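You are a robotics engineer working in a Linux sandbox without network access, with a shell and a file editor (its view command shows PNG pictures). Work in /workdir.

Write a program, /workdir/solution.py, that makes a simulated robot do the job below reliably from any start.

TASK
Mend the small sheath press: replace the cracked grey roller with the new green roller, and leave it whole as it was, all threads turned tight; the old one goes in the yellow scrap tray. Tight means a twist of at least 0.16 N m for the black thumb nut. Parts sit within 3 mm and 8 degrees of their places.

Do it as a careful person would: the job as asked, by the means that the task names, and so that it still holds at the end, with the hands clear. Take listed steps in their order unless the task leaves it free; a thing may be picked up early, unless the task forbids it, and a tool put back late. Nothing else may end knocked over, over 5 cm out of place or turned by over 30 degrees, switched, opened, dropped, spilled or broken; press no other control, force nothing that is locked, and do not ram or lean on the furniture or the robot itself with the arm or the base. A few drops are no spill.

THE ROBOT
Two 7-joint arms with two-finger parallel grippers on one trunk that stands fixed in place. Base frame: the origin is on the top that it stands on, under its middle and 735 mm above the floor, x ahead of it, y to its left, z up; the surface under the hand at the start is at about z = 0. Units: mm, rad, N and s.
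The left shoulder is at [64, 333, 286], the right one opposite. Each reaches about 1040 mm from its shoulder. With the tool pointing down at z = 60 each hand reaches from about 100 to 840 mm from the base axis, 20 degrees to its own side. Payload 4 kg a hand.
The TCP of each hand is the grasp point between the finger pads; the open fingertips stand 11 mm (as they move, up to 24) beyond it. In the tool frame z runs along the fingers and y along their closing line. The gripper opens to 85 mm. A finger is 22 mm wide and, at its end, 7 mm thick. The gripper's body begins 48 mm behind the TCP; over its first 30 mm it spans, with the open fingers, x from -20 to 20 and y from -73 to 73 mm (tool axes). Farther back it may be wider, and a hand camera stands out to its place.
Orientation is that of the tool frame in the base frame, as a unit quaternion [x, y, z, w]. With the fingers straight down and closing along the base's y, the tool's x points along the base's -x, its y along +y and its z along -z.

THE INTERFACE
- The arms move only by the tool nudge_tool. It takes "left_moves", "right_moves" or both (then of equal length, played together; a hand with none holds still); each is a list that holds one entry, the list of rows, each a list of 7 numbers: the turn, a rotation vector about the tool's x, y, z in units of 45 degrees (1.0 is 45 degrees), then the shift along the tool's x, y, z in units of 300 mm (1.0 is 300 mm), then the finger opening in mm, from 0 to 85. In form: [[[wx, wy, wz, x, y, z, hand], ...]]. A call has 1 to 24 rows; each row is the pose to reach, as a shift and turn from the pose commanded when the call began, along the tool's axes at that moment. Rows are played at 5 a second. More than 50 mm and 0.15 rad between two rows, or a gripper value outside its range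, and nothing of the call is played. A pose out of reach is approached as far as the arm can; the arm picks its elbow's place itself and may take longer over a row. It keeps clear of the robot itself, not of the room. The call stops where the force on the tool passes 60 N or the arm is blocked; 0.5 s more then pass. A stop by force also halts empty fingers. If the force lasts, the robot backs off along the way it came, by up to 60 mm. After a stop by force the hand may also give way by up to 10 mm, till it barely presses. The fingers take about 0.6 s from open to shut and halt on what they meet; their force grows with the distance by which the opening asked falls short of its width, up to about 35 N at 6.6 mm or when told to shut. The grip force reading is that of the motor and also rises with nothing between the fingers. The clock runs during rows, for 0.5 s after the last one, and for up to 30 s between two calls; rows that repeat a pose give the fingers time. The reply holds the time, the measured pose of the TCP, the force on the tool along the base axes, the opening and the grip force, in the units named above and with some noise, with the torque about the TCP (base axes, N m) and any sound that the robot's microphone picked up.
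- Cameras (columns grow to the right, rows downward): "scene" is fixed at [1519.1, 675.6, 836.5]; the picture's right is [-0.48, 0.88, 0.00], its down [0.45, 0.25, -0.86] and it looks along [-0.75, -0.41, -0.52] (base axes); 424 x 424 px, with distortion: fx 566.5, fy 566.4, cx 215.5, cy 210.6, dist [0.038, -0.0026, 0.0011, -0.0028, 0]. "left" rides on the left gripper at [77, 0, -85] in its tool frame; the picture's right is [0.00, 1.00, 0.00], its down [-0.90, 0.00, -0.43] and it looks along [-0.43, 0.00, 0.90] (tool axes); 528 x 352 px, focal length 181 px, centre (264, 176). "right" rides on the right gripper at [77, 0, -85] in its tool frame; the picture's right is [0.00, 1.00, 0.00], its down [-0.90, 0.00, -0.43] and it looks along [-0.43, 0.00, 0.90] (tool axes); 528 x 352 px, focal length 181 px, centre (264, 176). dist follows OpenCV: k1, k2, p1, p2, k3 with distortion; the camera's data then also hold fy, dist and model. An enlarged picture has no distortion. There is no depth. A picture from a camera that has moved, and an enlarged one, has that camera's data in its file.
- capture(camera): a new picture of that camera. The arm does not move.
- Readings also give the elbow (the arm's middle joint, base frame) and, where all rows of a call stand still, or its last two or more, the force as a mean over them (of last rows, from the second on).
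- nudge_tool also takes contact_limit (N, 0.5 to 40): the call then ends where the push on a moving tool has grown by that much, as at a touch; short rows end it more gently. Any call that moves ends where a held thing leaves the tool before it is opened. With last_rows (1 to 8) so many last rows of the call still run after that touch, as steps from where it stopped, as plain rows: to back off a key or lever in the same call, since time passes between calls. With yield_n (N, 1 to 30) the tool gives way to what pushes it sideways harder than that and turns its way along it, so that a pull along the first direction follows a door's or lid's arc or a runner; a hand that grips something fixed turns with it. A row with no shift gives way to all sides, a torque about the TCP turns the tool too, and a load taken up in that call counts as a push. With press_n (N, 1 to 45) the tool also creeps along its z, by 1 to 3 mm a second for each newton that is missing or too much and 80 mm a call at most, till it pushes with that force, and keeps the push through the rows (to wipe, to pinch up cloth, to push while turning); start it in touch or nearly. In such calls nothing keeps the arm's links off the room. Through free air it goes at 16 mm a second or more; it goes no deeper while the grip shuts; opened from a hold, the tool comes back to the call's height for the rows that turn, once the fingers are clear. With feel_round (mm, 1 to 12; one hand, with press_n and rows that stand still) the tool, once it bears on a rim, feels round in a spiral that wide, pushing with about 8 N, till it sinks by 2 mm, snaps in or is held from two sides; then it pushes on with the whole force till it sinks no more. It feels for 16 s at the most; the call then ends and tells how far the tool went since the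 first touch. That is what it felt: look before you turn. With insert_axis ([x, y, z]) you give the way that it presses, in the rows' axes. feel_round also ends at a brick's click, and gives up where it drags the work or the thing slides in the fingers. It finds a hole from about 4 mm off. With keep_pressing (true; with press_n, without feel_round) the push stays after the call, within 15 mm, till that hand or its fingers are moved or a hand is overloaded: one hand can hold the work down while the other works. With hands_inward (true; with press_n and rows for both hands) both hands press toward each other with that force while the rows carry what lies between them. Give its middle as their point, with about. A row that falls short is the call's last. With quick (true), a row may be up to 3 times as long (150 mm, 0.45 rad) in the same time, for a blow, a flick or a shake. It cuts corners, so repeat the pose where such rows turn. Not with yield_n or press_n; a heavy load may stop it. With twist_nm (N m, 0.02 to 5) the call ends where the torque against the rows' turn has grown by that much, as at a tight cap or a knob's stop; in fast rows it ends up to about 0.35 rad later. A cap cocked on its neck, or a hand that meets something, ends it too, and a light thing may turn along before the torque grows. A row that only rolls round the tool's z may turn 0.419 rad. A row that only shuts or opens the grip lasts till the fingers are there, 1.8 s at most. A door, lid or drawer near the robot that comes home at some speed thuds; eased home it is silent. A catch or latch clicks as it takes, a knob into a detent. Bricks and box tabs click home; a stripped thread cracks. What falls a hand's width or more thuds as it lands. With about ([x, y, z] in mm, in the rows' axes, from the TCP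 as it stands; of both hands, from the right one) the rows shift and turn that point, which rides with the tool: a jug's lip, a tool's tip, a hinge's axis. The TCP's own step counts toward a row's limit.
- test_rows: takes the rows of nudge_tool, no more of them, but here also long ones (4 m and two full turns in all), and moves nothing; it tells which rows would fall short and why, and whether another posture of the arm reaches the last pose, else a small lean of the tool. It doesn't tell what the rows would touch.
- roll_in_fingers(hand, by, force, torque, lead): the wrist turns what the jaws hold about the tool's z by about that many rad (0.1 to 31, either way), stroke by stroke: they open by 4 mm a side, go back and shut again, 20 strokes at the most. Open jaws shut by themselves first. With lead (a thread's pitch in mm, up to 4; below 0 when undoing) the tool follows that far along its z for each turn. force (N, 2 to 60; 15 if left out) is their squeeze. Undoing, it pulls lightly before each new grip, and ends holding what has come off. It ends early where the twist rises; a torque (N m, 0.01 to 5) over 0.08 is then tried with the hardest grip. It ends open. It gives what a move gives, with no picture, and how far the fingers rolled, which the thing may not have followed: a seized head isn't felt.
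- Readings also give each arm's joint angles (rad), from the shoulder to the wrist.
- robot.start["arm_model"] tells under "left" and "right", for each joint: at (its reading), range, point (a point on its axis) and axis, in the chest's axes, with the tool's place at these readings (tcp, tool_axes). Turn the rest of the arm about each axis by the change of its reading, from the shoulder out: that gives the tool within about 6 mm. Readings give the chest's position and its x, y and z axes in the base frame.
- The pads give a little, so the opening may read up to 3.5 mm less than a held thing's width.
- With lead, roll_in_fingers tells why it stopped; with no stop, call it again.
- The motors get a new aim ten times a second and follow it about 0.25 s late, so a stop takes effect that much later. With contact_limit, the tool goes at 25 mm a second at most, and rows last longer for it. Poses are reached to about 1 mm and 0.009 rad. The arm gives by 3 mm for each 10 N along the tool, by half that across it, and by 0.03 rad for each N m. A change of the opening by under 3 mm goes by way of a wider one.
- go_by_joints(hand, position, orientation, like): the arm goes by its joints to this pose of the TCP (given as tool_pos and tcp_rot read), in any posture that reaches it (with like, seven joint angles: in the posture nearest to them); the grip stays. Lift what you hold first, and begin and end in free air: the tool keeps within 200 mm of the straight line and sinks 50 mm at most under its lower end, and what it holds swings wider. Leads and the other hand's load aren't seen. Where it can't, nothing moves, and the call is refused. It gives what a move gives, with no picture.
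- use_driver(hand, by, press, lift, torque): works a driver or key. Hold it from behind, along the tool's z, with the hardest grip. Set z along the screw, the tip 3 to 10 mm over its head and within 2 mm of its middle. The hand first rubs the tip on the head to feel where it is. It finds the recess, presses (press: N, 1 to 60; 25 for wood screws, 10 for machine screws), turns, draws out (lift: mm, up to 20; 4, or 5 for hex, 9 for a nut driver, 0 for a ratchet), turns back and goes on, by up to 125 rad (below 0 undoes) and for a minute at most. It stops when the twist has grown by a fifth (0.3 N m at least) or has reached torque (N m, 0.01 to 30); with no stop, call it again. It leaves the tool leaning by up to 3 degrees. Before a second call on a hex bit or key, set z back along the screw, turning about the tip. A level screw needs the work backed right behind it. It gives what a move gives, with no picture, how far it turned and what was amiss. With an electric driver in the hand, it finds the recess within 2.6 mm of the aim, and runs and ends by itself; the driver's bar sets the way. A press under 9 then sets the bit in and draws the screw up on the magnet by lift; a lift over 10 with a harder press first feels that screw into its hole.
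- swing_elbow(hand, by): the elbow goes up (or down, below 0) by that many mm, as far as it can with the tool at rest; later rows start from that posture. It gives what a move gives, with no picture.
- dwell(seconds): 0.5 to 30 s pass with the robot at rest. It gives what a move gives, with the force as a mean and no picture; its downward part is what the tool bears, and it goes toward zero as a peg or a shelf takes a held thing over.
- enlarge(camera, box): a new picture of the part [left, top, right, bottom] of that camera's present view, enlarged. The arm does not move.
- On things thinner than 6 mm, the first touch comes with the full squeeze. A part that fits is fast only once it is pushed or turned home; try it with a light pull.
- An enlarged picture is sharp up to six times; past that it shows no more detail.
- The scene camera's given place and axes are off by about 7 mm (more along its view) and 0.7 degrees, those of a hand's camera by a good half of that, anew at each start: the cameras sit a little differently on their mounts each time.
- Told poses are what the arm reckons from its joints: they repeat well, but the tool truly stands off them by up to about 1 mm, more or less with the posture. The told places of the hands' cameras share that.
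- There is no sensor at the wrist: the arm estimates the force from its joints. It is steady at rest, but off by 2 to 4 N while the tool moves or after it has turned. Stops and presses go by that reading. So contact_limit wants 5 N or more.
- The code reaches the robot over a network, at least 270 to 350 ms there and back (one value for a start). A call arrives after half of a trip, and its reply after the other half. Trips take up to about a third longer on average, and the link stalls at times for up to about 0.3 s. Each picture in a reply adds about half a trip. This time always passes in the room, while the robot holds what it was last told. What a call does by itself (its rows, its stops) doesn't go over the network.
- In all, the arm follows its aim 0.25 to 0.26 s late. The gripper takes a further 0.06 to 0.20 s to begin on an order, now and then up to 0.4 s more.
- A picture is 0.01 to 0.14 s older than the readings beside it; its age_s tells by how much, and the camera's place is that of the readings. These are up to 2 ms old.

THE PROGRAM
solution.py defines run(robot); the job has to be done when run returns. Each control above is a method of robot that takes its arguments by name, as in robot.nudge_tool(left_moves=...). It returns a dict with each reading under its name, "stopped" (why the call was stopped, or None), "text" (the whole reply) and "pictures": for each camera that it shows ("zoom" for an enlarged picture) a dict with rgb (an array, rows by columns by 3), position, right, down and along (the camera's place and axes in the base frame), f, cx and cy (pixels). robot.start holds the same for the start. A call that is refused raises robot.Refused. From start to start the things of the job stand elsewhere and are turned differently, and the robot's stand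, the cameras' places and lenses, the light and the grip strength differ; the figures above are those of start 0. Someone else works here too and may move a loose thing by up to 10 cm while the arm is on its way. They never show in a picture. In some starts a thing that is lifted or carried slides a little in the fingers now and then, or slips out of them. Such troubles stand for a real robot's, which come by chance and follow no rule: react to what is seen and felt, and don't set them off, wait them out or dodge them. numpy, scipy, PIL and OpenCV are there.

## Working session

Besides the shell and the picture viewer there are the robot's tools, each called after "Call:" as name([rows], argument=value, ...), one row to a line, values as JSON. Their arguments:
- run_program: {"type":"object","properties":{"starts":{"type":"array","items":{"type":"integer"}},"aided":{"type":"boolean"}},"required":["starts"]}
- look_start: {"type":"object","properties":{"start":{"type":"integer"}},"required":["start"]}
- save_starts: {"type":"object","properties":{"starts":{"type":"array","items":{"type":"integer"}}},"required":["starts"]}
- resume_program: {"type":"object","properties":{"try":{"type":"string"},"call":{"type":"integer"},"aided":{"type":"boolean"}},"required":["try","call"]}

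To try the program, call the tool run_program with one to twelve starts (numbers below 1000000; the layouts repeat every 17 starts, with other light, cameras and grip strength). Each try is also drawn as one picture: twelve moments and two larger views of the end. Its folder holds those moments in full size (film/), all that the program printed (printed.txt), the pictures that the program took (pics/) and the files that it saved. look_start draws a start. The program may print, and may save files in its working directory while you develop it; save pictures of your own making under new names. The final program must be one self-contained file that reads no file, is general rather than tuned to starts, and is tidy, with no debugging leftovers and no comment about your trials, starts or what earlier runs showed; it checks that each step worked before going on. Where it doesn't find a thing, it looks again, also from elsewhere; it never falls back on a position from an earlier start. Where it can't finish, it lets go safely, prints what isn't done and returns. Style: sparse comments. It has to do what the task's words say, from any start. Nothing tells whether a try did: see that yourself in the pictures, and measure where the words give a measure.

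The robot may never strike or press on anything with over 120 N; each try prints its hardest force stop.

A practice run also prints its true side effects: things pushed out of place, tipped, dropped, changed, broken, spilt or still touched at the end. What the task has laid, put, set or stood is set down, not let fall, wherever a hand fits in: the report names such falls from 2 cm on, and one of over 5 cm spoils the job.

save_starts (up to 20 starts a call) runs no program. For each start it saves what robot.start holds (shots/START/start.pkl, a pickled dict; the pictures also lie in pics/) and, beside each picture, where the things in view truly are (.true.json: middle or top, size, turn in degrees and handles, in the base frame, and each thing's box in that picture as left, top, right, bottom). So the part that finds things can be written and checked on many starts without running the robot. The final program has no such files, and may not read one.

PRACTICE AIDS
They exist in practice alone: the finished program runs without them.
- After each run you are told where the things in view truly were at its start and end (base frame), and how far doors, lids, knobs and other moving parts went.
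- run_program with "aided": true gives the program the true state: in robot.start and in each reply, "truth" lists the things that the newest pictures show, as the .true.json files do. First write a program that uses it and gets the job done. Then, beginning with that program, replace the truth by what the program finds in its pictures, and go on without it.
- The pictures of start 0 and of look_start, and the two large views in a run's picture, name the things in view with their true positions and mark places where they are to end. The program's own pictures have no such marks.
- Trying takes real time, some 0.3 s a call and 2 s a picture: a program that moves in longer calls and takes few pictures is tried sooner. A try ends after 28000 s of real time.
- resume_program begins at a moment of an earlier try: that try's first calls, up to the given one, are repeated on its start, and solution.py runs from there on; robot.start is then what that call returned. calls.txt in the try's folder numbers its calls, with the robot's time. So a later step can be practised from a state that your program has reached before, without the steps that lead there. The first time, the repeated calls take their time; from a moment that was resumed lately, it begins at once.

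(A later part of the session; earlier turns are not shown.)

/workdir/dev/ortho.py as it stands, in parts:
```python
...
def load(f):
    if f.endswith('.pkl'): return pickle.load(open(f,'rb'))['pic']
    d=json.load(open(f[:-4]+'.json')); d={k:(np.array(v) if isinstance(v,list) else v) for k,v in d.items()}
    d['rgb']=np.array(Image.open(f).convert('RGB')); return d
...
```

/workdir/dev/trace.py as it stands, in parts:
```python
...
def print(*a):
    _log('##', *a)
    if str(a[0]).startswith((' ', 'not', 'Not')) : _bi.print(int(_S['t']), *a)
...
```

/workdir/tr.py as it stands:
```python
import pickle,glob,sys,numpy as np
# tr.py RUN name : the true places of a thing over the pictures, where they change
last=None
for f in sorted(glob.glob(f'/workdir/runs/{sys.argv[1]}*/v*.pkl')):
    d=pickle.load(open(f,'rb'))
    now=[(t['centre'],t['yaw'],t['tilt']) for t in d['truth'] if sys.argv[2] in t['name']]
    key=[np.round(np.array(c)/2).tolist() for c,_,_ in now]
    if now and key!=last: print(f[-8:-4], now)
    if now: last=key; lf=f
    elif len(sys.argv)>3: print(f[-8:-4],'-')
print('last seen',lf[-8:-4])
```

```bash
cd /workdir && ./lg 015_start14 770 905 | cut -c1-170
```

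```text
 770.4 214 nudge 1 [660.7 178.8 156. 0.1 1. 0.2] F [-0.5, -1.9, 0.5] w 44.5 
 772.2 215 nudge 5 {'cl': 15} [660.8 178.3 181.3 0.1 0.9 0.2] F [-0.8, 1.1, -1.2] w 44.5 
 773.3 216 nudge 1 [661.1 179. 215.8 0.1 0.9 0.2] F [0.1, 1.5, -1.4] w 44.5 
 773.3 track 217 far block 0.88 [655.8 178.2 117.6 0.2 11.6 -0.] true [661.0, 178.0, 140.0] -180.0 tilt 12 err [-1. 0.2 -1.6]
 773.3 plan [0. 0. 0.] [-3.1 0. 37.9 0. -10. -0.] 48 0.0
 775.2 218 nudge 1 [661.6 178. 215.3 0.1 1.5 0.] F [0.8, 2.6, -1.2] w 48.4 
 775.2 track 219 far block 0.9 [655.9 177.9 117.4 0.2 11.5 0.9] true [661.0, 178.0, 140.0] -180.0 tilt 12 err [-0.9 -0.4 -1.8]
 777.2 220 nudge 1 [661.7 176.9 191.4 0.1 1.5 0.8] F [-0.5, 2.4, -1.2] w 48.4 
 779.9 221 nudge 9 {'cl': 10} [660.8 177.2 155.5 0.1 1.5 0.8] F [0.2, -0.6, 0.3] w 48.4 
 781.3 222 nudge 1 [660.8 177.5 155.9 0.1 1.6 0.8] F [0.7, -0.1, -1.7] w 32.0 
 783.4 223 nudge 6 {'cl': 12} [660.8 177. 182.3 0.1 1.5 0.8] F [-0.1, -0.3, -0.9] w 32.0 
 783.4 hold 224 far block 0.92 [-4.5 0. -37.4 -0. 10.9 0.] true [661.0, 177.0, 166.0] -180.0 tilt 12 err [-1. 0.5 -0.6]
 783.4 spot [-150. 150. -0.] 0.0
 787.8 225 nudge 14 [421.2 328.9 108.3 -0.1 -10.9 -0.1] F [-1.2, -1.4, -1.9] w 32.0 
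 787.8 spot [-150. 150. -0.] 0.0
 789.7 227 nudge 2 [428.2 328.7 69.6 -0.1 -10.9 -0.1] F [-2.0, -0.7, -1.5] w 32.0 
 789.7 hold 228 far block 0.93 [-4.3 0. -37.5 -0. 9.5 0.] true [431.0, 329.0, 54.0] 180.0 tilt 1 err [-0.7 0.1 -0.9]
 791.5 229 nudge 1 [428.6 327.9 57.6 -0.1 -9.5 -0.2] F [-0.6, 0.2, -1.1] w 32.0 
 793.1 230 nudge 4 {'cl': 8} [428.5 327.9 48.3 -0.1 -9.4 -0.2] F [-0.1, 0.1, -0.6] w 32.0 
 794.4 231 nudge 1 [428.7 328. 48.3 -0.1 -9.4 -0.2] F [-0.1, -0.2, 0.5] w 44.5 
 796.2 232 nudge 5 {'cl': 15} [423.9 328.2 72.9 -0.1 -9.4 -0.2] F [-0.7, -0.5, -1.5] w 44.5 
 797.3 233 nudge 1 [422.6 328.3 107.5 -0.1 -9.5 -0.2] F [0.1, 0.9, -0.6] w 44.5 
 797.3 track 234 far block 0.75 [425.6 327.8 10.4 -0.8 11.9 -0.9] true [432.0, 328.0, 33.0] 180.0 tilt 0 err [-2.1 0. -1.8]
 797.3 plan [0. 0. 0.] [-3.1 0. 37.9 0. -10. -0.] 48 0.0
 799.2 235 nudge 2 [431.7 328.6 109.4 -0.5 1.9 -0.8] F [0.5, -0.6, -0.7] w 48.4 
 799.2 track 236 far block 0.93 [431. 328.2 10.8 -0.1 -0.4 -0.1] true [432.0, 328.0, 33.0] 180.0 tilt 0 err [-1.1 0.2 -1.]
 801.2 237 nudge 2 [422.6 328. 84.4 -0. -10. 0.1] F [-0.7, -1.1, -1.1] w 48.4 
 803.9 238 nudge 9 {'cl': 10} [428.3 328.7 49.2 -0. -9.9 0.2] F [-1.1, -0.3, 0.6] w 48.4 
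 805.4 239 nudge 1 [428.2 328.7 49.5 -0. -10. 0.2] F [-1.1, 0.2, 1.0] w 32.0 
 807.9 240 nudge 8 {'cl': 12} [427.8 327.8 84.6 -0.1 -9.9 0.2] F [1.6, 0.2, -1.9] w 32.0 
 807.9 hold 241 far block 0.94 [-4.4 -0.1 -38.5 -0.2 10.1 -0.2] true [431.0, 328.0, 68.0] 180.0 tilt 0 err [-0.2 0. -1.]
 812.3 242 nudge 13 [655.4 178. 184.5 -0. -10. 0.2] F [1.0, 0.5, -1.1] w 32.0 
 812.3 hold 243 far block 0.91 [-4.3 -0.1 -38.6 -0.2 9. -0.2] true [659.0, 178.0, 168.0] 180.0 tilt 0 err [-1.2 0.4 -0.8]
 812.3 seat 244 [-0.3 0.1 0.] tool [655.9 178.6 155.2 0.1 -9. 0.2]
 814.8 245 nudge 2 [656.3 178.7 174.2 -0. -9.1 -0.] F [2.5, -1.0, -1.9] w 32.0 
 817.2 246 nudge 7 {'cl': 8} [656.7 177.9 162.5 -0. -9.1 -0.] F [-2.4, -0.8, 1.1] w 32.0 CONTACT
 819.0 247 nudge 4 {'cl': 8} [656.5 178.3 162.5 -0. -9.1 -0.] F [1.0, 0.9, 0.6] w 32.0 CONTACT
 821.9 248 nudge 10 {'cl': 14} [656.3 178.4 162.5 -0. -9.1 0.1] F [0.3, -1.2, 3.6] w 32.0 
 824.8 249 nudge 10 {'cl': 14} [656.7 178.6 162.4 -0. -9.1 0.1] F [-1.4, 0.5, 2.5] w 32.0 
 827.7 250 nudge 10 {'cl': 14} [657. 178.5 162.4 -0. -9.1 0.1] F [-1.1, 0.4, 3.7] w 32.0 
 830.5 251 nudge 10 {'cl': 14} [656. 179.1 160.5 0.1 -8.6 0.1] F [-5.7, -1.5, 0.1] w 32.0 
 832.3 252 nudge 3 {'cl': 8} [656.1 179.1 157.6 -0. -9.1 -0.] F [2.3, -0.2, -1.2] w 32.0 CONTACT
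 833.7 253 nudge 2 {'cl': 8} [656.1 179.1 157.2 -0. -8.9 0.1] F [-1.6, -0.5, -0.7] w 32.0 CONTACT
 836.0 254 nudge 10 {'cl': 14} [655.6 178.7 157.3 -0. -8.9 -0.] F [-1.8, 0.6, 0.3] w 32.0 CONTACT
 837.4 255 nudge 10 {'cl': 14} [655.8 178.6 157. -0. -8.9 -0.] F [2.4, 1.3, 1.9] w 32.0 CONTACT
 838.7 256 nudge 10 {'cl': 14} [655.9 178.7 156.9 -0. -9.1 -0.] F [2.3, 0.7, 0.6] w 32.0 CONTACT
 841.7 257 nudge 10 {'cl': 14} [656.3 179.3 156.7 -0. -8.9 -0.] F [-2.5, -0.1, 3.8] w 32.0 
 844.5 258 nudge 10 {'cl': 14} [656.7 179. 156.7 -0. -8.8 0.1] F [0.0, -0.1, 3.5] w 32.0 
 847.4 259 nudge 10 {'cl': 14} [656.7 179. 156.5 -0. -8.8 0.1] F [-2.7, 0.6, 2.9] w 32.0 
 850.3 260 nudge 10 {'cl': 14} [656.8 178.9 156.5 0. -8.8 -0.] F [-3.0, 0.1, 1.2] w 32.0 
 850.3 ## the far block does not go in
 852.3 261 nudge 6 {'cl': 12} [658.2 179.1 181.6 -0. -9.1 -0.] F [-0.7, -0.7, -1.3] w 32.0 
 852.3 spot [-150. 150. -0.] 0.0
 856.1 262 nudge 14 [422.3 329.1 108.7 -0. -9.1 -0.] F [-2.0, 0.4, 0.6] w 32.0 
 856.1 spot [-150. 150. -0.] 0.0
 858.1 264 nudge 2 [428.1 328.6 69.8 -0. -9.1 -0.] F [-1.6, 0.2, 0.1] w 32.0 
 858.1 hold 265 far block 0.94 [-6.2 -0.1 -37.5 -0.2 15. -0.2] true [431.0, 329.0, 54.0] 180.0 tilt 7 err [-1. 0.1 -1.6]
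 860.0 266 nudge 1 [426.4 328.8 56.4 0. -15.1 -0.] F [-0.8, -0.8, -0.1] w 32.0 
 861.9 267 nudge 4 {'cl': 8} [426.1 328.8 48.3 0. -15.1 -0.] F [0.6, -0.4, 0.8] w 32.0 CONTACT
 863.4 268 nudge 1 [426.1 328.8 48.3 0. -15.1 -0.] F [0.0, -0.1, 0.2] w 44.5 
 865.2 269 nudge 5 {'cl': 15} [420. 329. 72.7 0. -15.1 -0.] F [1.7, 1.0, -0.5] w 44.5 
 866.3 270 nudge 1 [416.5 328.5 107.1 0. -15.1 -0.] F [0.7, -0.2, -1.2] w 44.5 
 866.3 track 271 far block 0.85 [425.8 328.7 10.4 -0.3 10. -0.3] true [430.0, 329.0, 33.0] 180.0 tilt 0 err [-0.6 -0.2 -1.8]
 866.3 plan [0. 0. 0.] [-3.1 0. 37.9 0. -10. -0.] 48 0.0
 868.4 272 nudge 2 [429.1 329.2 108.6 -0.3 -0.2 -0.3] F [0.9, -0.3, -0.1] w 48.4 
 868.4 track 273 far block 0.93 [430.1 329. 10.6 0.1 -0.7 0.] true [430.0, 329.0, 33.0] 180.0 tilt 0 err [-0.1 -0. -1.2]
 870.6 274 nudge 2 [420.5 329. 83.2 0.1 -10.1 -0.1] F [2.2, 0.7, 0.8] w 48.4 
 873.4 275 nudge 9 {'cl': 10} [426.6 329. 48.3 0.1 -10.1 -0.1] F [-0.5, 0.4, -1.2] w 48.4 
 875.3 276 nudge 1 [426.8 329. 48.3 0.1 -10.1 -0.1] F [-1.1, -0.4, -1.2] w 32.0 
 877.8 277 nudge 8 {'cl': 12} [426.3 329.4 83.8 0.1 -10.1 -0.1] F [1.5, 0.9, -1.9] w 32.0 
 877.8 hold 278 far block 0.94 [-3.9 0. -37.6 -0. 10.3 0.1] true [430.0, 330.0, 68.0] -180.0 tilt 0 err [-0.5 -0.6 -0.8]
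 877.8 spot [-150. 150. -0.] 0.0
 879.5 279 nudge 1 [420.4 329. 108.1 0.1 -10.1 -0.1] F [1.2, 1.0, -2.3] w 32.0 
 879.5 spot [-150. 150. -0.] 0.0
 881.4 281 nudge 2 [426.2 329.6 69.3 0.1 -10.1 -0.1] F [0.6, 0.0, -0.9] w 32.0 
 881.4 hold 282 far block 0.95 [-3.9 0. -37.7 -0.2 10.2 -0.] true [431.0, 329.0, 54.0] -180.0 tilt 0 err [-1. -0.5 -1.2]
 883.1 283 nudge 1 [426.3 328.3 57.3 0.1 -10.1 -0.1] F [-1.0, 0.1, -1.1] w 32.0 
 884.8 284 nudge 4 {'cl': 8} [427.2 328.3 48.3 0.1 -10.1 -0.1] F [0.8, 1.1, 0.2] w 32.0 
 886.5 285 nudge 1 [427.4 328.5 47.4 0.1 -10.1 -0.1] F [-0.2, 0.4, -1.1] w 44.5 
 888.4 286 nudge 5 {'cl': 15} [422.5 328.5 72.4 0.1 -10.2 -0.1] F [-0.7, -0.4, -1.7] w 44.5 
 889.4 287 nudge 1 [420. 328.6 107.4 0.1 -10.2 -0.1] F [0.1, -0.2, 0.2] w 44.5 
 889.4 track 288 far block 0.79 [425.3 328.2 10.4 -0.7 11.5 -0.8] true [431.0, 329.0, 33.0] -180.0 tilt 0 err [-1.4 -0.5 -1.8]
 889.4 plan [0. 0. 0.] [-3.1 0. 37.9 0. -10. -0.] 48 0.0
 891.5 289 nudge 2 [430. 330. 108.8 -0.7 1.4 -0.7] F [1.3, -1.0, -0.2] w 48.4 
 891.5 track 290 far block 0.93 [430.8 328.7 10.7 0.2 -0.6 -0.1] true [431.0, 329.0, 33.0] -180.0 tilt 0 err [-0.4 -0.3 -1.1]
 893.7 291 nudge 2 [421.3 329.1 83.3 0.2 -9.9 -0.1] F [0.4, -0.3, -0.2] w 48.4 
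 896.3 292 nudge 9 {'cl': 10} [427. 329.1 48.8 0.2 -9.8 -0.1] F [-1.9, -0.8, -0.3] w 48.4 
 898.1 293 nudge 1 [427.2 329.2 49. 0.1 -10.4 -0.1] F [-1.3, -0.7, 0.1] w 32.0 
 900.5 294 nudge 8 {'cl': 12} [427.2 328.8 83.8 0.2 -10.3 -0.] F [-0.6, -1.4, -1.0] w 32.0 
 900.5 hold 295 far block 0.93 [-3.8 -0. -38. -0.2 10.6 -0.1] true [431.0, 329.0, 68.0] -180.0 tilt 0 err [-0.4 0.1 -1.2]
 905.0 296 nudge 13 [653.4 178.5 184.4 0.4 -10.8 -0.3] F [0.9, 0.6, -0.4] w 32.0 
 905.0 hold 297 far block 0.91 [-3.6 -0. -38.1 -0.3 9.4 0.] true [658.0, 178.0, 169.0] -180.0 tilt 1 err [-1.1 0.4 -1.4]
 905.0 seat 298 [0.3 -0.1 -0.] tool [655.6 178.6 154.5 0.3 -9.4 -0.1]
```

```bash
cd /workdir && grep -n -i -A22 "nutover\|nut over" runs/008_start0/printed.txt | cut -c1-220 | tail -50; echo ======; tail -60 runs/009_start0/printed.txt | cut -c1-220; sed -n '/nutover/,$p' runs/009_start0/solution.py | head -50
```

```text
======
grip 676.6 [418.6  94.9  50.1] [178.6   2.2   3.5] F [1.8, 0.3, 0.4] Tz -0.12 w 32.4 35.1 q7 -0.756 
ins(2, 0) 685.9 [660.  178.8 167.7] [178.5   2.2   3.5] F [0.7, 1.2, 1.8] Tz -0.06 w 32.4 35.0 q7 -0.311 stopped in row 4 (left hand): the force on the tool changed 
feel 695.5 [657.6 179.8 158.1] [179.3   1.9   3.3] F [1.9, 1.8, 2.4] Tz -0.08 w 32.4 35.2 q7 -0.321 stopped in row 2 (left hand): it sank and bears again, or is the left tool went since the first touch: [-2.6, 1.4, -9.6]
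   truth [(' block', [658.0, 180.0, 142.0], 179.0, 1), (' block', [503.0, 179.0, 138.0], -180.0, 2)]
ins(-2, 1) 700.8 [656.6 180.2 162.7] [179.3   1.9   3.3] F [-1.3, -1.2, 0.8] Tz 0.18 w 32.0 34.7 q7 -0.318 stopped in row 6 (left hand): the force on the tool changed 
feel 711.5 [659.6 180.6 157.4] [-179.4   -0.     3.4] F [-1.3, -1.3, 0.2] Tz 0.02 w 32.0 34.7 q7 -0.326 stopped in row 2 (left hand): it sank and bears again, or is the left tool went since the first touch: [2.9, 0.4, -5
   truth [(' block', [659.0, 180.0, 141.0], -180.0, 5), (' block', [503.0, 179.0, 138.0], -180.0, 1)]
ins(0, -0.7) 716.5 [658.5 177.8 167. ] [-179.4    0.1    3.4] F [-1.1, -0.2, 1.0] Tz 0.22 w 32.0 35.0 q7 -0.33 stopped in row 5 (left hand): the force on the tool changed 
feel 722.0 [660.1 179.9 156.9] [-179.5   -1.2    3.3] F [-1.0, 0.2, 0.4] Tz 0.13 w 32.0 34.9 q7 -0.318 stopped in row 2 (left hand): it sank and bears again, or is the left tool went since the first touch: [1.1, 2.2, -10
   truth [(' block', [659.0, 180.0, 141.0], -180.0, 7), (' block', [503.0, 179.0, 138.0], -180.0, 0)]
grip 723.9 [659.9 179.7 156.7] [-179.5   -1.3    3.3] F [-0.5, -0.7, -0.1] Tz 0.02 w 48.4 0.2 q7 -0.318 
   truth [(' block', [661.0, 178.0, 140.0], -180.0, 12), ('spring', [665.0, 178.0, 155.0], 179.0, 12), (' block', [502.0, 178.0, 138.0], -180.0, 2), ('spring', [503.0, 177.0, 153.0], -167.0, 2)]
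at 731.3 [620.2 335.8  36.9] [-179.5   -1.4    3.3] F [-0.3, -1.3, 0.4] Tz 0.01 w 45.2 0.1 q7 -0.086 
grip 733.3 [620.1 335.6  37.9] [-179.5   -1.2    3.3] F [-1.0, -2.0, 1.2] Tz 0.1 w 25.9 34.2 q7 -0.087 
ins(1.5, 1) 741.1 [581.4 180.7 210.3] [-179.5   -1.3    3.3] F [0.0, 1.3, -1.5] Tz -0.14 w 25.9 35.0 q7 -0.361 stopped in row 5 (left hand): the force on the tool changed 
feel 745.7 [579.  179.  190.3] [-179.7   -1.2    3. ] F [-1.3, 2.2, 5.1] Tz -0.05 w 25.9 34.9 q7 -0.367 stopped in row 2 (left hand): it sank and bears again, or is the left tool went since the first touch: [-3.0, -0.9, 
   truth [('op bar', [580.0, 179.0, 170.0], -180.0, 2)]
ins(-2, -2) 751.0 [577.9 176.7 209.9] [-179.7   -1.5    2.7] F [-0.7, 0.7, -2.1] Tz 0.24 w 25.9 34.7 q7 -0.368 stopped in row 5 (left hand): the force on the tool changed 
feel 756.0 [578.3 179.6 195.5] [-179.7   -0.6    3. ] F [-0.7, -0.4, 1.8] Tz -0.02 w 25.9 34.6 q7 -0.365 stopped in row 2 (left hand): it sank and bears again, or is the left tool went since the first touch: [0.2, 2.9, -
   truth [('op bar', [579.0, 179.0, 175.0], -180.0, 2)]
ins(0, -0.8) 762.0 [580.1 178.3 195.8] [-179.7   -0.5    3. ] F [1.4, -0.8, 2.8] Tz 0.37 w 25.9 35.3 q7 -0.363 stopped in row 9 (left hand): the force on the tool changed 
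feel 774.7 [580.1 179.  189.6] [179.2  -1.7   2.6] F [-0.5, 1.7, -1.3] Tz 0.38 w 25.9 34.7 q7 -0.342 stopped in row 2 (left hand): it sank and bears again, or is the left tool went since the first touch: [-0.2, 0.6, -3.9
   truth [('op bar', [581.0, 179.0, 170.0], 180.0, 3)]
grip 776.6 [580.3 179.  189.3] [179.3  -1.6   2.6] F [-0.6, 1.9, -0.4] Tz 0.27 w 45.5 0.1 q7 -0.344 
   truth [(' block', [661.0, 180.0, 140.0], -180.0, 12), ('spring', [665.0, 180.0, 155.0], 129.0, 12), (' block', [503.0, 179.0, 138.0], -180.0, 2), ('spring', [503.0, 180.0, 153.0], -167.0, 2), ('op bar', [580.0, 179.0,
at 784.1 [450.5 320.2  38.1] [179.3  -1.6   2.8] F [1.4, 2.1, 0.6] Tz -0.06 w 50.4 0.0 q7 -0.091 
grip 786.1 [450.6 320.3  38.3] [179.3  -1.5   2.6] F [1.7, 1.5, 0.4] Tz -0.02 w 29.5 34.1 q7 -0.091 
   truth [('mb nut', [465.0, 179.0, 208.0], 78.0, 5), ('mb nut', [399.0, 320.0, 20.0], 1.0, 0)]
ins(2, 1) 797.0 [467.5 179.7 209.6] [179.3  -1.6   2.6] F [0.2, -0.4, 0.4] Tz 0.16 w 29.5 34.2 q7 -0.408 stopped in row 6 (left hand): the force on the tool changed 
feel 809.7 [465.  178.1 206.2] [179.1  -1.5   2.2] F [0.1, -0.4, 1.3] Tz -0.24 w 29.2 33.9 q7 -0.417 stopped in row 2 (left hand): it sank and bears again, or is the left tool went since the first touch: [-2.3, -1.4, -3.
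   truth [('mb nut', [465.0, 178.0, 190.0], 76.0, 0), ('mb nut', [399.0, 320.0, 20.0], 1.0, 0)]
ins(-1, -2) 814.9 [465.2 178.1 206.2] [179.2  -1.4   2.2] F [1.3, 0.4, 2.1] Tz -0.12 w 29.2 34.1 q7 -0.419 stopped in row 8 (left hand): the force on the tool changed 
feel 832.3 [465.1 177.8 205.5] [176.7  -1.6   1.1] F [-0.8, 0.9, 7.0] Tz 0.08 w 28.8 33.2 q7 -0.394  the left tool went since the first touch: [0.2, -0.3, -0.6]
   truth [('mb nut', [465.0, 178.0, 190.0], 72.0, 0), ('mb nut', [399.0, 320.0, 20.0], 1.0, 0)]
roll_in_fingers 855.5 [465.7 177.4 204.4] [-2.9  1.8 -1.1] F [-1.5, 2.8, 3.4] Tz -0.59 w 43.9 0.0 q7 2.365  fingers rolled: 6.283 strokes: 3
   truth [('mb nut', [465.0, 178.0, 189.0], 72.0, 0), ('mb nut', [399.0, 320.0, 20.0], 1.0, 0)]
back 860.8 [465.5 176.9 205. ] [-78.4  -0.6  -1.6] F [-1.7, 1.2, 0.8] Tz -0.22 w 42.5 0.1 q7 -1.239 
do 864.4 [465.1 177.3 204.5] [-143.7   -1.7   -0.9] F [-0.3, -2.9, 0.4] Tz 0.19 w 30.1 34.9 q7 -0.614 stopped in row 4 (left hand): the torque grew by the amount 
   truth [('op bar', [579.0, 178.0, 170.0], -180.0, 2), ('mb nut', [465.0, 178.0, 188.0], 7.0, 0), ('mb nut', [399.0, 320.0, 20.0], 1.0, 0)]
back 868.8 [465.3 177.2 204.2] [-29.6   1.7  -0.6] F [-0.8, -0.4, 3.6] Tz -0.23 w 42.5 0.1 q7 -2.073 
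do 871.7 [465.9 177.6 204.6] [-64.    1.6  -1.1] F [2.0, 0.3, -1.6] Tz 0.22 w 29.5 34.9 q7 -1.74 stopped in row 3 (left hand): the torque grew by the amount 
   truth [('op bar', [579.0, 179.0, 170.0], -180.0, 1), ('mb nut', [465.0, 178.0, 188.0], -27.0, 0), ('mb nut', [399.0, 320.0, 20.0], 1.0, 0)]
back 874.9 [466.  177.4 205. ] [-14.2   1.9   0.7] F [1.9, 0.6, 0.2] Tz 0.05 w 42.5 0.0 q7 -2.346 
do 878.0 [465.9 177.4 204.6] [-57.2   2.2  -0.2] F [-0.2, -0.5, -0.6] Tz 0.17 w 29.2 34.7 q7 -1.937 stopped in row 3 (left hand): the torque grew by the amount 
   truth [('op bar', [579.0, 178.0, 170.0], -180.0, 2), ('mb nut', [465.0, 178.0, 188.0], -70.0, 0), ('mb nut', [399.0, 320.0, 20.0], 1.0, 0)]
back 881.1 [465.9 176.7 204.2] [-19.1   2.    1.6] F [-1.8, -0.3, -0.6] Tz -0.01 w 41.9 0.0 q7 -2.302 
do 884.5 [466.1 176.7 204.5] [-65.9   2.7  -0.1] F [1.0, -1.6, 1.1] Tz 0.15 w 29.2 34.3 q7 -1.866 stopped in row 3 (left hand): the torque grew by the amount 
   truth [('op bar', [579.0, 178.0, 170.0], -180.0, 2), ('mb nut', [465.0, 178.0, 188.0], -116.0, 0), ('mb nut', [399.0, 320.0, 20.0], 1.0, 0)]
back 887.7 [466.  176.8 205.2] [-23.5   2.1   2.1] F [1.2, -1.3, 0.1] Tz 0.02 w 41.9 0.1 q7 -2.246 
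do 891.2 [466.  176.9 204.3] [-67.8   3.1  -0.1] F [0.9, 1.6, -0.4] Tz 0.18 w 30.1 35.3 q7 -1.833 stopped in row 3 (left hand): the torque grew by the amount 
   truth [('op bar', [579.0, 178.0, 170.0], -180.0, 2), ('mb nut', [465.0, 178.0, 188.0], -160.0, 0), ('mb nut', [399.0, 320.0, 20.0], 1.0, 0)]
back 894.3 [466.3 176.5 203.9] [-24.    2.2   2.6] F [-0.4, 1.2, 0.6] Tz -0.22 w 42.5 0.0 q7 -2.236 
do 897.5 [466.2 176.2 203.8] [-62.6   3.6   0.6] F [0.8, -0.5, -0.9] Tz 0.24 w 28.8 34.5 q7 -1.874 stopped in row 3 (left hand): the torque grew by the amount 
   truth [('op bar', [579.0, 178.0, 170.0], -180.0, 2), ('mb nut', [465.0, 178.0, 188.0], 162.0, 0), ('mb nut', [399.0, 320.0, 20.0], 1.0, 0)]
back 900.9 [466.1 176.1 203.3] [-21.2   2.5   3.3] F [1.1, 0.0, 0.1] Tz 0.19 w 41.9 0.0 q7 -2.246 
do 904.4 [466.3 175.9 203.3] [-62.1   4.3   0.9] F [-0.7, 0.1, -0.2] Tz 0.11 w 30.1 35.2 q7 -1.862 stopped in row 3 (left hand): the torque grew by the amount 
   truth [('op bar', [579.0, 179.0, 170.0], -180.0, 1), ('mb nut', [465.0, 178.0, 187.0], 121.0, 0), ('mb nut', [399.0, 320.0, 20.0], 1.0, 0)]
back 907.6 [466.6 175.8 203.6] [-112.     3.7   -2.4] F [-0.6, -0.1, -4.2] Tz 0.48 w 42.5 0.1 q7 -1.414 
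roll_in_fingers 931.1 [465.3 175.5 202.4] [68.4 -4.2  2.9] F [-1.4, -1.7, -1.1] Tz 0.28 w 43.9 0.0 q7 1.176  fingers rolled: 6.283 strokes: 3
   truth [('op bar', [579.0, 179.0, 170.0], -180.0, 1), ('mb nut', [465.0, 178.0, 186.0], 114.0, 0), ('mb nut', [399.0, 320.0, 20.0], 1.0, 0)]
    a.go([450,320.2,240],g=50);a.go([450,320.2,70]);lower([450,320.2,38.5],'at',8,8);a.grip(0);a.go([450,320.2,240]);a.go([465,179,240]);a.go([465,179,225]);a.zoom([465,179,190],110,'nutover');a.tell('nut')
    for d in [(2,1),(-1,-2)]:
        up(216);a.go([465+d[0],179+d[1],216]);lower([465+d[0],179+d[1],200],f'ins{d}',6,2);feel(8,3,'feel');a.zoom([465,179,190],110,'nutins');a.tell('nut')
    a.call('roll_in_fingers',hand='left',by=6.28,lead=1.5,torque=0.3);a.zoom([465,179,190],110,'nutins');a.tell('nut')
    for i in range(7):
        a.spin(-2.6-a.q[6],g=42,tag='back')
        a.grip(0,None)
        a.spin(5.6,dz=-1.5*5.6/6.283,tag='do',twist_nm=0.25)
        stop=a.r['stopped']
        a.zoom([465,179,190],110,'nutins');a.tell('nut','bar')
        a.grip(42,None)
        if stop and a.p[2]<203: break
    a.spin(-1-a.q[6],g=42,tag='back')
    a.call('roll_in_fingers',hand='left',by=6.28,lead=1.5,torque=0.3);a.zoom([465,179,190],110,'nutins');a.tell('nut','bar')
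```

```bash
cd /workdir && python3 - <<'EOF'
import pickle,glob,cv2,numpy as np
d=pickle.load(open('runs/015_start14/v0217.pkl','rb'))
for t in d['truth']: print({k:v for k,v in t.items() if k!='box'})
ims=[]
for n in ['vl008_blocklift','vl009_scene','vl010_blockboard','vl011_blockboard','vl012_slot','vl013_slot']:
    d=pickle.load(open(f'runs/007_start0/{n}.pkl','rb')); im=d['pic']['rgb']
    c=np.zeros((424,528,3),'u1'); c[:im.shape[0],:im.shape[1]]=np.uint8(255*(im[:424,:528]/255)**0.6); ims.append(c)
cv2.imwrite('pics/m.png',cv2.resize(np.vstack([np.hstack(ims[:3]),np.hstack(ims[3:])])[...,::-1],None,fx=1.2,fy=1.2,interpolation=cv2.INTER_CUBIC))
EOF
./lg 015_start14 735 771 | cut -c1-150
```

```text
{'name': 'green roller', 'centre': [581.0, 179.0, 108.0], 'size': [167.0, 40.0, 40.0], 'yaw': 0.0, 'tilt': 26, 'foot_top_z': [81.0, 134.0]}
{'name': 'brass bearing block', 'centre': [661.0, 178.0, 140.0], 'size': [21.0, 32.0, 42.0], 'yaw': -180.0, 'tilt': 12, 'foot_top_z': [117.0, 163.0]}
{'name': 'red rubber spring', 'centre': [665.0, 178.0, 155.0], 'size': [22.0, 21.0, 20.0], 'yaw': 174.0, 'tilt': 12, 'foot_top_z': [142.0, 167.0]}
{'name': 'brass bearing block', 'centre': [503.0, 178.0, 138.0], 'size': [21.0, 32.0, 42.0], 'yaw': -180.0, 'tilt': 1, 'foot_top_z': [117.0, 160.0]}
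{'name': 'red rubber spring', 'centre': [504.0, 177.0, 153.0], 'size': [22.0, 21.0, 20.0], 'yaw': -158.0, 'tilt': 1, 'foot_top_z': [143.0, 164.0]}
{'name': 'top bar', 'centre': [591.0, 334.0, 17.0], 'size': [264.0, 26.0, 10.0], 'yaw': -180.0, 'tilt': 0, 'foot_top_z': [12.0, 22.0]}
{'name': 'black thumb nut', 'centre': [350.0, 334.0, 20.0], 'size': [30.0, 30.0, 16.0], 'yaw': 141.0, 'tilt': 0, 'foot_top_z': [12.0, 28.0]}
{'name': 'black thumb nut', 'centre': [305.0, 334.0, 20.0], 'size': [30.0, 30.0, 16.0], 'yaw': 42.0, 'tilt': 0, 'foot_top_z': [12.0, 28.0]}
{'name': 'cracked grey roller', 'centre': [266.0, 168.0, 36.0], 'size': [167.0, 40.0, 40.0], 'yaw': 90.0, 'tilt': 5, 'foot_top_z': [14.0, 58.0]}
{'name': 'mangle scrap', 'top': [265.0, 169.0, 16.0], 'size': [184.0, 214.0], 'yaw': 180.0}
{'name': 'small sheath press crank', 'centre': [567.0, 178.0, 66.0], 'moves': 'turns', 'axis': [-1.0, 0.0, 0.0], 'pivot': [580.0, 179.0, 68.0], 'now': 385.3, 'shut_open': [0.0, 360.0]}
{'name': 'small sheath press', 'centre': [580.0, 191.0, 98.0], 'size': [252.0, 125.0, 172.0], 'yaw': -180.0, 'tilt': 0, 'foot_top_z': [12.0, 184.0]}
{'name': 'repair work board', 'centre': [565.0, 211.0, 17.0], 'size': [800.0, 335.0, 34.0], 'yaw': -180.0, 'tilt': 0, 'foot_top_z': [0.0, 34.0]}
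{'name': 'sheath press leaflet', 'centre': [607.0, -112.0, 133.0], 'size': [420.0, 193.0, 265.0], 'yaw': 171.0, 'tilt': 0, 'foot_top_z': [0.0, 265.0]}
{'name': 'yellow scrap tray', 'centre': [265.0, 169.0, 27.0], 'size': [190.0, 220.0, 30.0], 'yaw': 180.0, 'tilt': 0, 'foot_top_z': [12.0, 42.0]}
 737.5 198 nudge 13 [659.2 178.7 182.6 0.2 0.2 0.1] F [0.4, 0.1, -1.1] w 32.0 
 737.5 hold 199 far block 0.92 [-0.8 0. -38.8 -0.1 -1. -0.2] true [659.0, 179.0, 167.0] -180.0 tilt 0 err [-0.9 -0.2 -1.2]
 737.5 seat 200 [0.1 -0. -0.] tool [659.6 178.5 155.1 0.1 1. 0.2]
 740.1 201 nudge 2 [660.5 178.7 174.3 0.2 1. 0.2] F [-0.3, -0.1, -0.1] w 32.0 
 742.5 202 nudge 7 {'cl': 8} [660. 178.6 162.2 0.2 1. 0.3] F [1.1, -0.5, 1.3] w 32.0 CONTACT
 744.3 203 nudge 4 {'cl': 8} [660.3 178.6 162.2 0.2 1. 0.3] F [0.1, 0.2, 0.2] w 32.0 CONTACT
 747.2 204 nudge 10 {'cl': 14} [660.4 178.6 162.2 0.2 1. 0.2] F [-2.5, 1.1, 3.3] w 32.0 
 750.1 205 nudge 10 {'cl': 14} [660.9 178.3 162.6 0.1 1. 0.2] F [-0.9, 0.0, 4.3] w 32.0 
 753.0 206 nudge 10 {'cl': 14} [660.7 178.4 162.6 0.1 1. 0.2] F [-1.3, 0.2, 3.9] w 32.0 
 755.8 207 nudge 10 {'cl': 14} [661.4 178.6 162.6 0.2 1.1 0.2] F [-0.7, -0.6, 3.3] w 32.0 
 758.7 208 nudge 10 {'cl': 14} [659.4 178.9 160. 0.2 1.8 0.3] F [-5.8, 0.5, 1.9] w 32.0 
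 760.3 209 nudge 3 {'cl': 8} [659.2 179. 157.7 0.2 1.1 0.2] F [-2.5, -0.6, -0.3] w 32.0 CONTACT
 761.9 210 nudge 2 {'cl': 8} [659.3 178.3 157.5 0.1 1.4 0.3] F [-2.2, 0.7, -0.7] w 32.0 CONTACT
 764.7 211 nudge 10 {'cl': 14} [659.6 179.2 156.8 0.1 1.1 0.3] F [-1.3, -0.2, 1.6] w 32.0 
 767.6 212 nudge 10 {'cl': 14} [659.9 178.9 156.5 0.1 1.4 0.3] F [-2.9, -0.8, 1.4] w 32.0 
 768.9 213 nudge 1 {'cl': 8} [659.9 178.9 156.3 0.1 1.4 0.3] F [-1.1, -0.6, 4.3] w 32.0 CONTACT
 770.4 214 nudge 1 [660.7 178.8 156. 0.1 1. 0.2] F [-0.5, -1.9, 0.5] w 44.5 
```

View /workdir/pics/m.png

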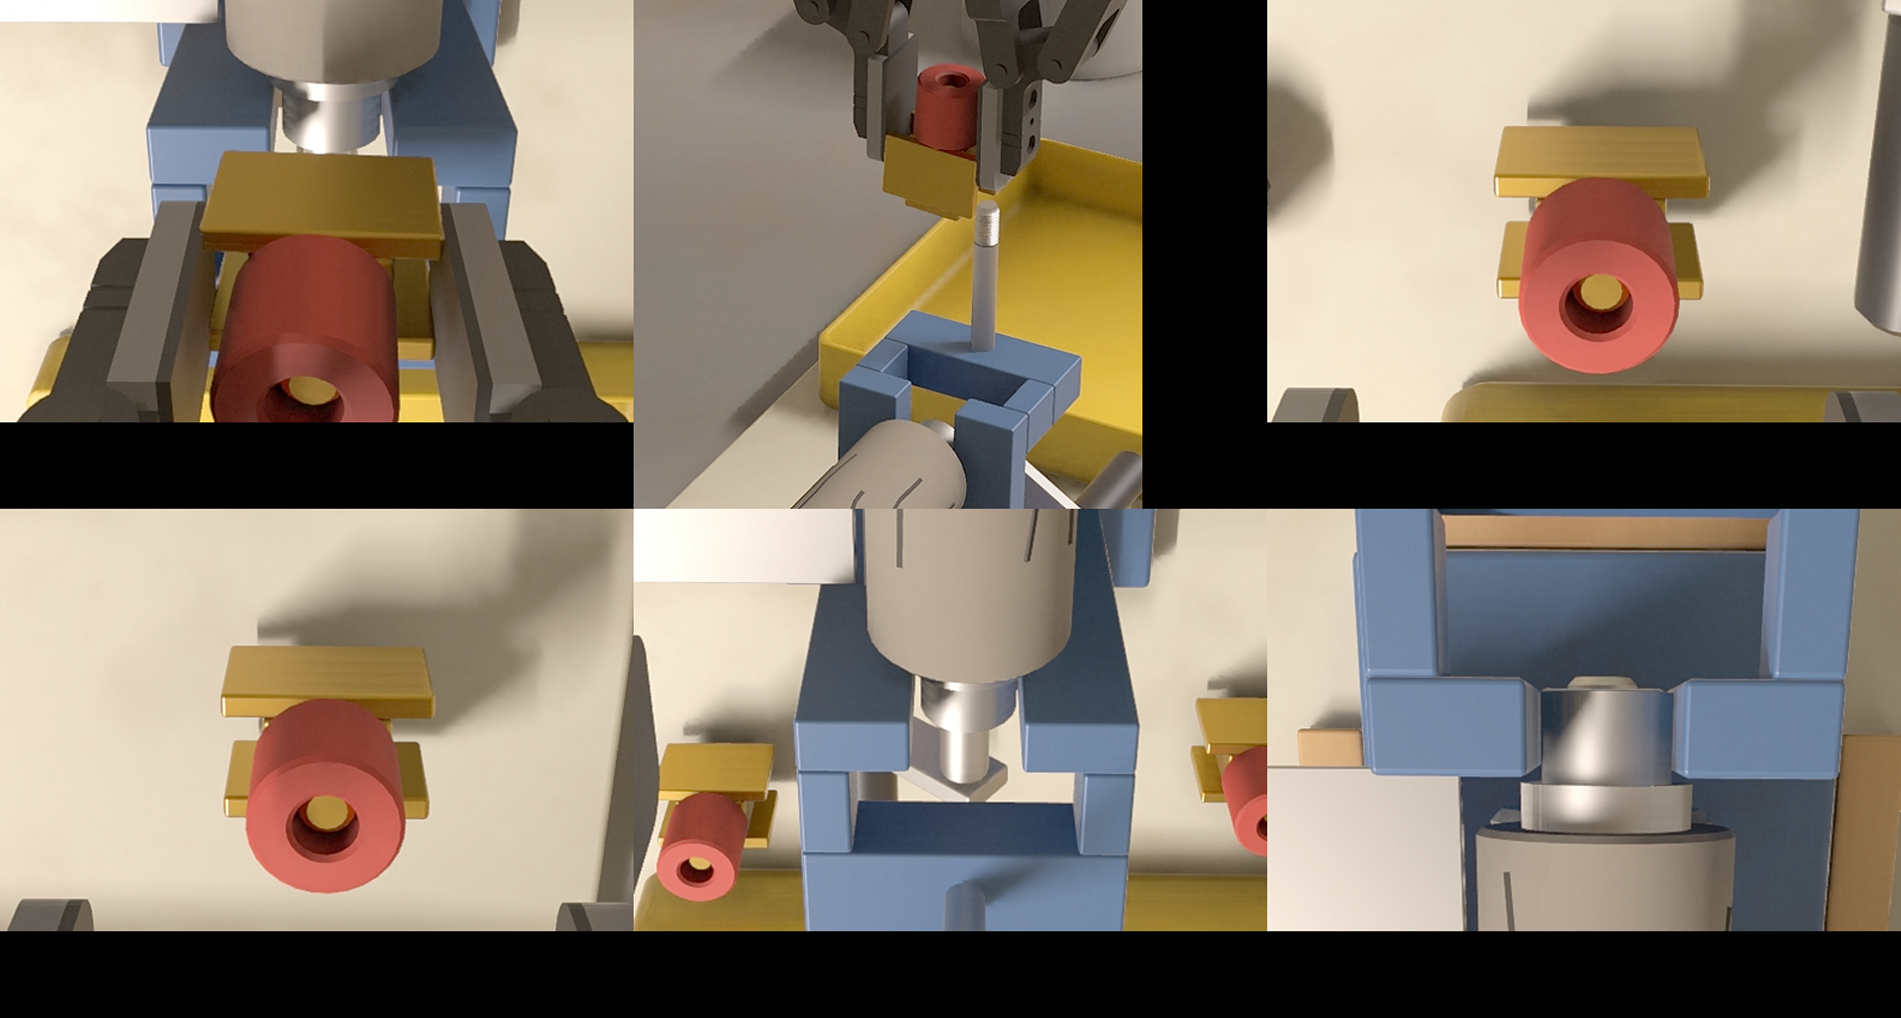

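```bash
cd /workdir && ./lg 015_start9 655 730 | cut -c1-200; python3 tr.py 015_start9 green
```

```text
 656.1 155 nudge 1 [931.5 204.5 96.2 -6.9 -35.6 -3.6] F [-0.7, -1.3, 0.3] w 55.9 
 656.1 track 156 green roller 0.8 [973.5 195.9 29.6 170.4 -9.6 -0.] true [973.0, 195.0, 31.0] 170.0 tilt 10 err [0.5 0.9 -1.4]
 658.1 157 nudge 1 [932.8 204.6 75.2 -6.8 -35.4 -3.5] F [-1.6, -0.3, 2.7] w 55.9 
 660.8 158 nudge 9 {'cl': 10} [950.9 200.9 42.8 -7. -35.1 -3.5] F [0.3, 0.3, 0.9] w 55.9 
 662.7 159 nudge 1 [950.8 200.3 43.1 -7. -35.1 -3.5] F [0.5, 0.3, 1.1] w 40.0 
 665.1 160 nudge 8 {'cl': 12} [945.2 200.8 56. -6.8 -33.6 -3.6] F [2.1, 0.3, -5.0] w 40.0 
 665.1 hold 162 green roller 0.83 [11.2 0.1 -24. -0.3 44.4 -0.2] true [969.0, 195.0, 47.0] 170.0 tilt 11 err [-0.3 1.7 -1.]
 665.1 spot [245. 145. 20.] 0.0
 668.8 163 nudge 11 [858. 269.5 119.8 -3.1 -40.7 -1.4] F [0.2, 1.0, -1.6] w 0.0 stopped in row 8 (left hand): the held thing left the tool; the commanded pose is now the measured one
 668.8 ## a move was stopped (stopped in row 8 (left hand): the held thing left the tool; the commanded pose is now the measured one)
 668.8 spot [245. 145. 20.] 0.0
 670.6 164 nudge 5 [775.5 321.1 90.3 0. -44. 0.2] F [0.8, 0.0, -1.8] w 0.0 
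 670.6 ## the green roller has slipped out
 671.9 165 nudge 1 [775.2 321.2 89.7 0.4 -44.3 -0.3] F [-0.4, -0.3, -1.4] w 5.9 
 673.9 166 nudge 6 {'cl': 15} [758.3 320.6 108.1 0.2 -44.3 -0.2] F [2.5, 2.2, 0.4] w 5.9 
 675.0 167 nudge 1 [750.9 321. 140. 0.2 -44.3 -0.2] F [1.3, -0.1, 0.3] w 5.9 
 675.0 plan [0. 0. 0.] [-1.2 0. 13.9 0. -5. -0.] 56 0.0
 678.0 168 nudge 6 [796.6 320.8 154.3 0.2 -4.8 0.1] F [0.9, 0.2, 1.6] w 56.2 
 678.0 track 169 green roller 0.05 [800.2 321.3 80.8 0. 0.3 0.2] true [942.0, 205.0, 32.0] 170.0 tilt 17 err [-141.8 116.3 48.8]
 680.4 170 nudge 2 [780.4 320.6 199.6 0.6 -5.8 -0.1] F [0.1, 0.3, 0.7] w 85.1 
 680.4 track 172 green roller 0.78 [942.7 206.3 31.3 169.9 0.3 -0.] true [942.0, 205.0, 32.0] 170.0 tilt 17 err [0.7 1.3 -0.7]
 680.4 scan green roller True 1.6
 680.4 plan [180. 0. -3.] [-7. 0. 12.1 0. -30. -0.] 56 0.0
 684.9 173 nudge 6 [919.7 211.9 98.3 -8.2 -29.7 -3.5] F [1.3, 0.9, 1.7] w 56.2 
 684.9 track 174 green roller 0.81 [942.6 206.4 30.8 169.8 -0.6 -0.] true [942.0, 205.0, 32.0] 170.0 tilt 17 err [0.6 1.4 -1.2]
 687.0 175 nudge 1 [920. 212.3 75.7 -8.1 -30. -3.5] F [1.1, 0.5, 3.7] w 56.2 
 689.6 176 nudge 9 {'cl': 10} [935.8 207.7 42.1 -8.7 -29.9 -3.5] F [-2.5, -1.6, -1.1] w 56.2 
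 691.5 177 nudge 1 [935.7 208. 42.4 -8.7 -29.9 -3.6] F [-1.4, -1.2, 0.2] w 40.0 
 694.2 178 nudge 8 {'cl': 12} [936. 208. 77.8 -8.7 -29.9 -3.6] F [0.9, 2.2, -5.3] w 40.0 
 694.2 hold 180 green roller 0.8 [-0.5 0.1 -13.4 -0.1 29.3 -0.1] true [942.0, 205.0, 67.0] 169.0 tilt 17 err [0.1 1.3 -1.4]
 697.5 181 nudge 20 [886. 214. 77.8 -8.4 -20.6 -4.1] F [1.1, -0.6, -6.1] w 40.0 stopped in row 7 (left hand): the arm was blocked; the commanded pose is now the measured one stops so far: 1
 697.5 ## a move was stopped (stopped in row 7 (left hand): the arm was blocked; the commanded pose is now the measured one)
 697.5 spot [245. 145. 20.] 0.0
 700.3 182 nudge 8 [806.5 324.2 120.5 0.3 -30.9 -0.1] F [1.2, 0.8, -3.4] w 40.0 stops so far: 1
 700.3 spot [225. 125. 20.] 0.2
 702.3 184 nudge 2 [801.7 305.3 73.9 0.1 -30. 0.2] F [2.1, 1.2, -4.4] w 40.0 stops so far: 1
 702.3 hold 186 green roller 0.88 [-1.9 0.1 -14.8 -0.1 16.4 -0.1] true [808.0, 304.0, 61.0] -180.0 tilt 24 err [-0.3 1.3 -0.6]
 704.6 187 nudge 2 [804.7 304.7 60.9 0.3 -16.9 -0.2] F [-0.7, 2.0, -5.2] w 40.0 stops so far: 1
 706.2 188 nudge 4 {'cl': 8} [804.9 304.7 49.9 0.2 -17. -0.] F [0.1, -0.1, -2.6] w 40.0 stops so far: 1
 706.2 ## the green roller met something on its way down
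 708.7 189 nudge 8 {'cl': 12} [804.4 304.5 85.3 0.2 -17. -0.] F [1.4, -0.8, -3.7] w 40.0 stops so far: 1
 708.7 spot [245. 145. 20.] 0.0
 710.0 190 nudge 2 [814.3 325. 110. 0.2 -17. -0.] F [2.5, 0.2, -2.9] w 40.0 stops so far: 1
 710.0 spot [245. 155. 20.] 0.1
 711.7 192 nudge 2 [824.6 334.6 70.6 0.1 -16.9 -0.] F [0.6, 0.6, -2.7] w 40.0 stops so far: 1
 711.7 hold 194 green roller 0.9 [-1.9 0.1 -14.9 -0.1 16.2 -0.1] true [827.0, 333.0, 57.0] -180.0 tilt 21 err [-0.1 1.5 -1.1]
 713.9 195 nudge 1 [823.8 335.1 58.1 0.2 -16.6 -0.3] F [1.7, -0.3, -2.2] w 40.0 stops so far: 1
 715.6 196 nudge 4 {'cl': 8} [823.9 334.9 48.3 0.2 -16.6 -0.3] F [-0.3, 0.1, -2.7] w 40.0 stops so far: 1
 716.8 197 nudge 1 [824.2 334.5 48.5 0.2 -16.3 -0.] F [0.0, -1.2, 0.2] w 52.2 stops so far: 1
 718.6 198 nudge 5 {'cl': 15} [816.6 334.2 71.5 0.1 -16.3 -0.] F [1.2, -1.4, -1.1] w 52.2 stops so far: 1
 720.4 199 nudge 1 [813. 334.7 105.2 0.2 -16.3 -0.] F [0.7, 0.1, 0.0] w 52.2 stops so far: 1
 720.4 track 200 green roller 0.85 [826.1 334.2 30.2 0.1 1. -0.3] true [826.0, 333.0, 32.0] -180.0 tilt 21 err [0.1 1.2 -1.8]
 720.4 plan [0. 0. 0.] [-16.2 0. 13.9 0. -5. -0.] 56 0.0
 723.0 201 nudge 2 [807.9 333.6 106.4 0.2 -5.2 -0.1] F [-1.0, -0.7, 0.5] w 55.9 stops so far: 1
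 723.0 track 202 green roller 0.87 [826. 334. 30.4 0.1 0.4 -0.3] true [826.0, 333.0, 32.0] -180.0 tilt 21 err [0. 1. -1.6]
 725.1 203 nudge 1 [807.2 333.2 81.9 0.2 -5.2 -0.1] F [0.3, -0.7, 3.0] w 55.9 stops so far: 1
 728.5 204 nudge 9 {'cl': 10} [811. 333.3 47.2 0.2 -5.2 -0.1] F [1.5, -1.4, -2.4] w 55.9 stops so far: 1
 728.5 ## the fingers met something at the green roller
 728.5 ## not done: fitting the green roller
0005 [([973.0, 195.0, 31.0], 170.0, 10)]
0161 [([968.0, 195.0, 47.0], 170.0, 11)]
0169 [([942.0, 205.0, 32.0], 170.0, 17)]
0179 [([942.0, 205.0, 67.0], 169.0, 17)]
0183 [([813.0, 323.0, 109.0], -180.0, 23)]
0185 [([808.0, 304.0, 61.0], -180.0, 24)]
0191 [([817.0, 323.0, 96.0], -180.0, 21)]
0193 [([827.0, 333.0, 57.0], -180.0, 21)]
0200 [([826.0, 333.0, 32.0], -180.0, 21)]
last seen 0202
```

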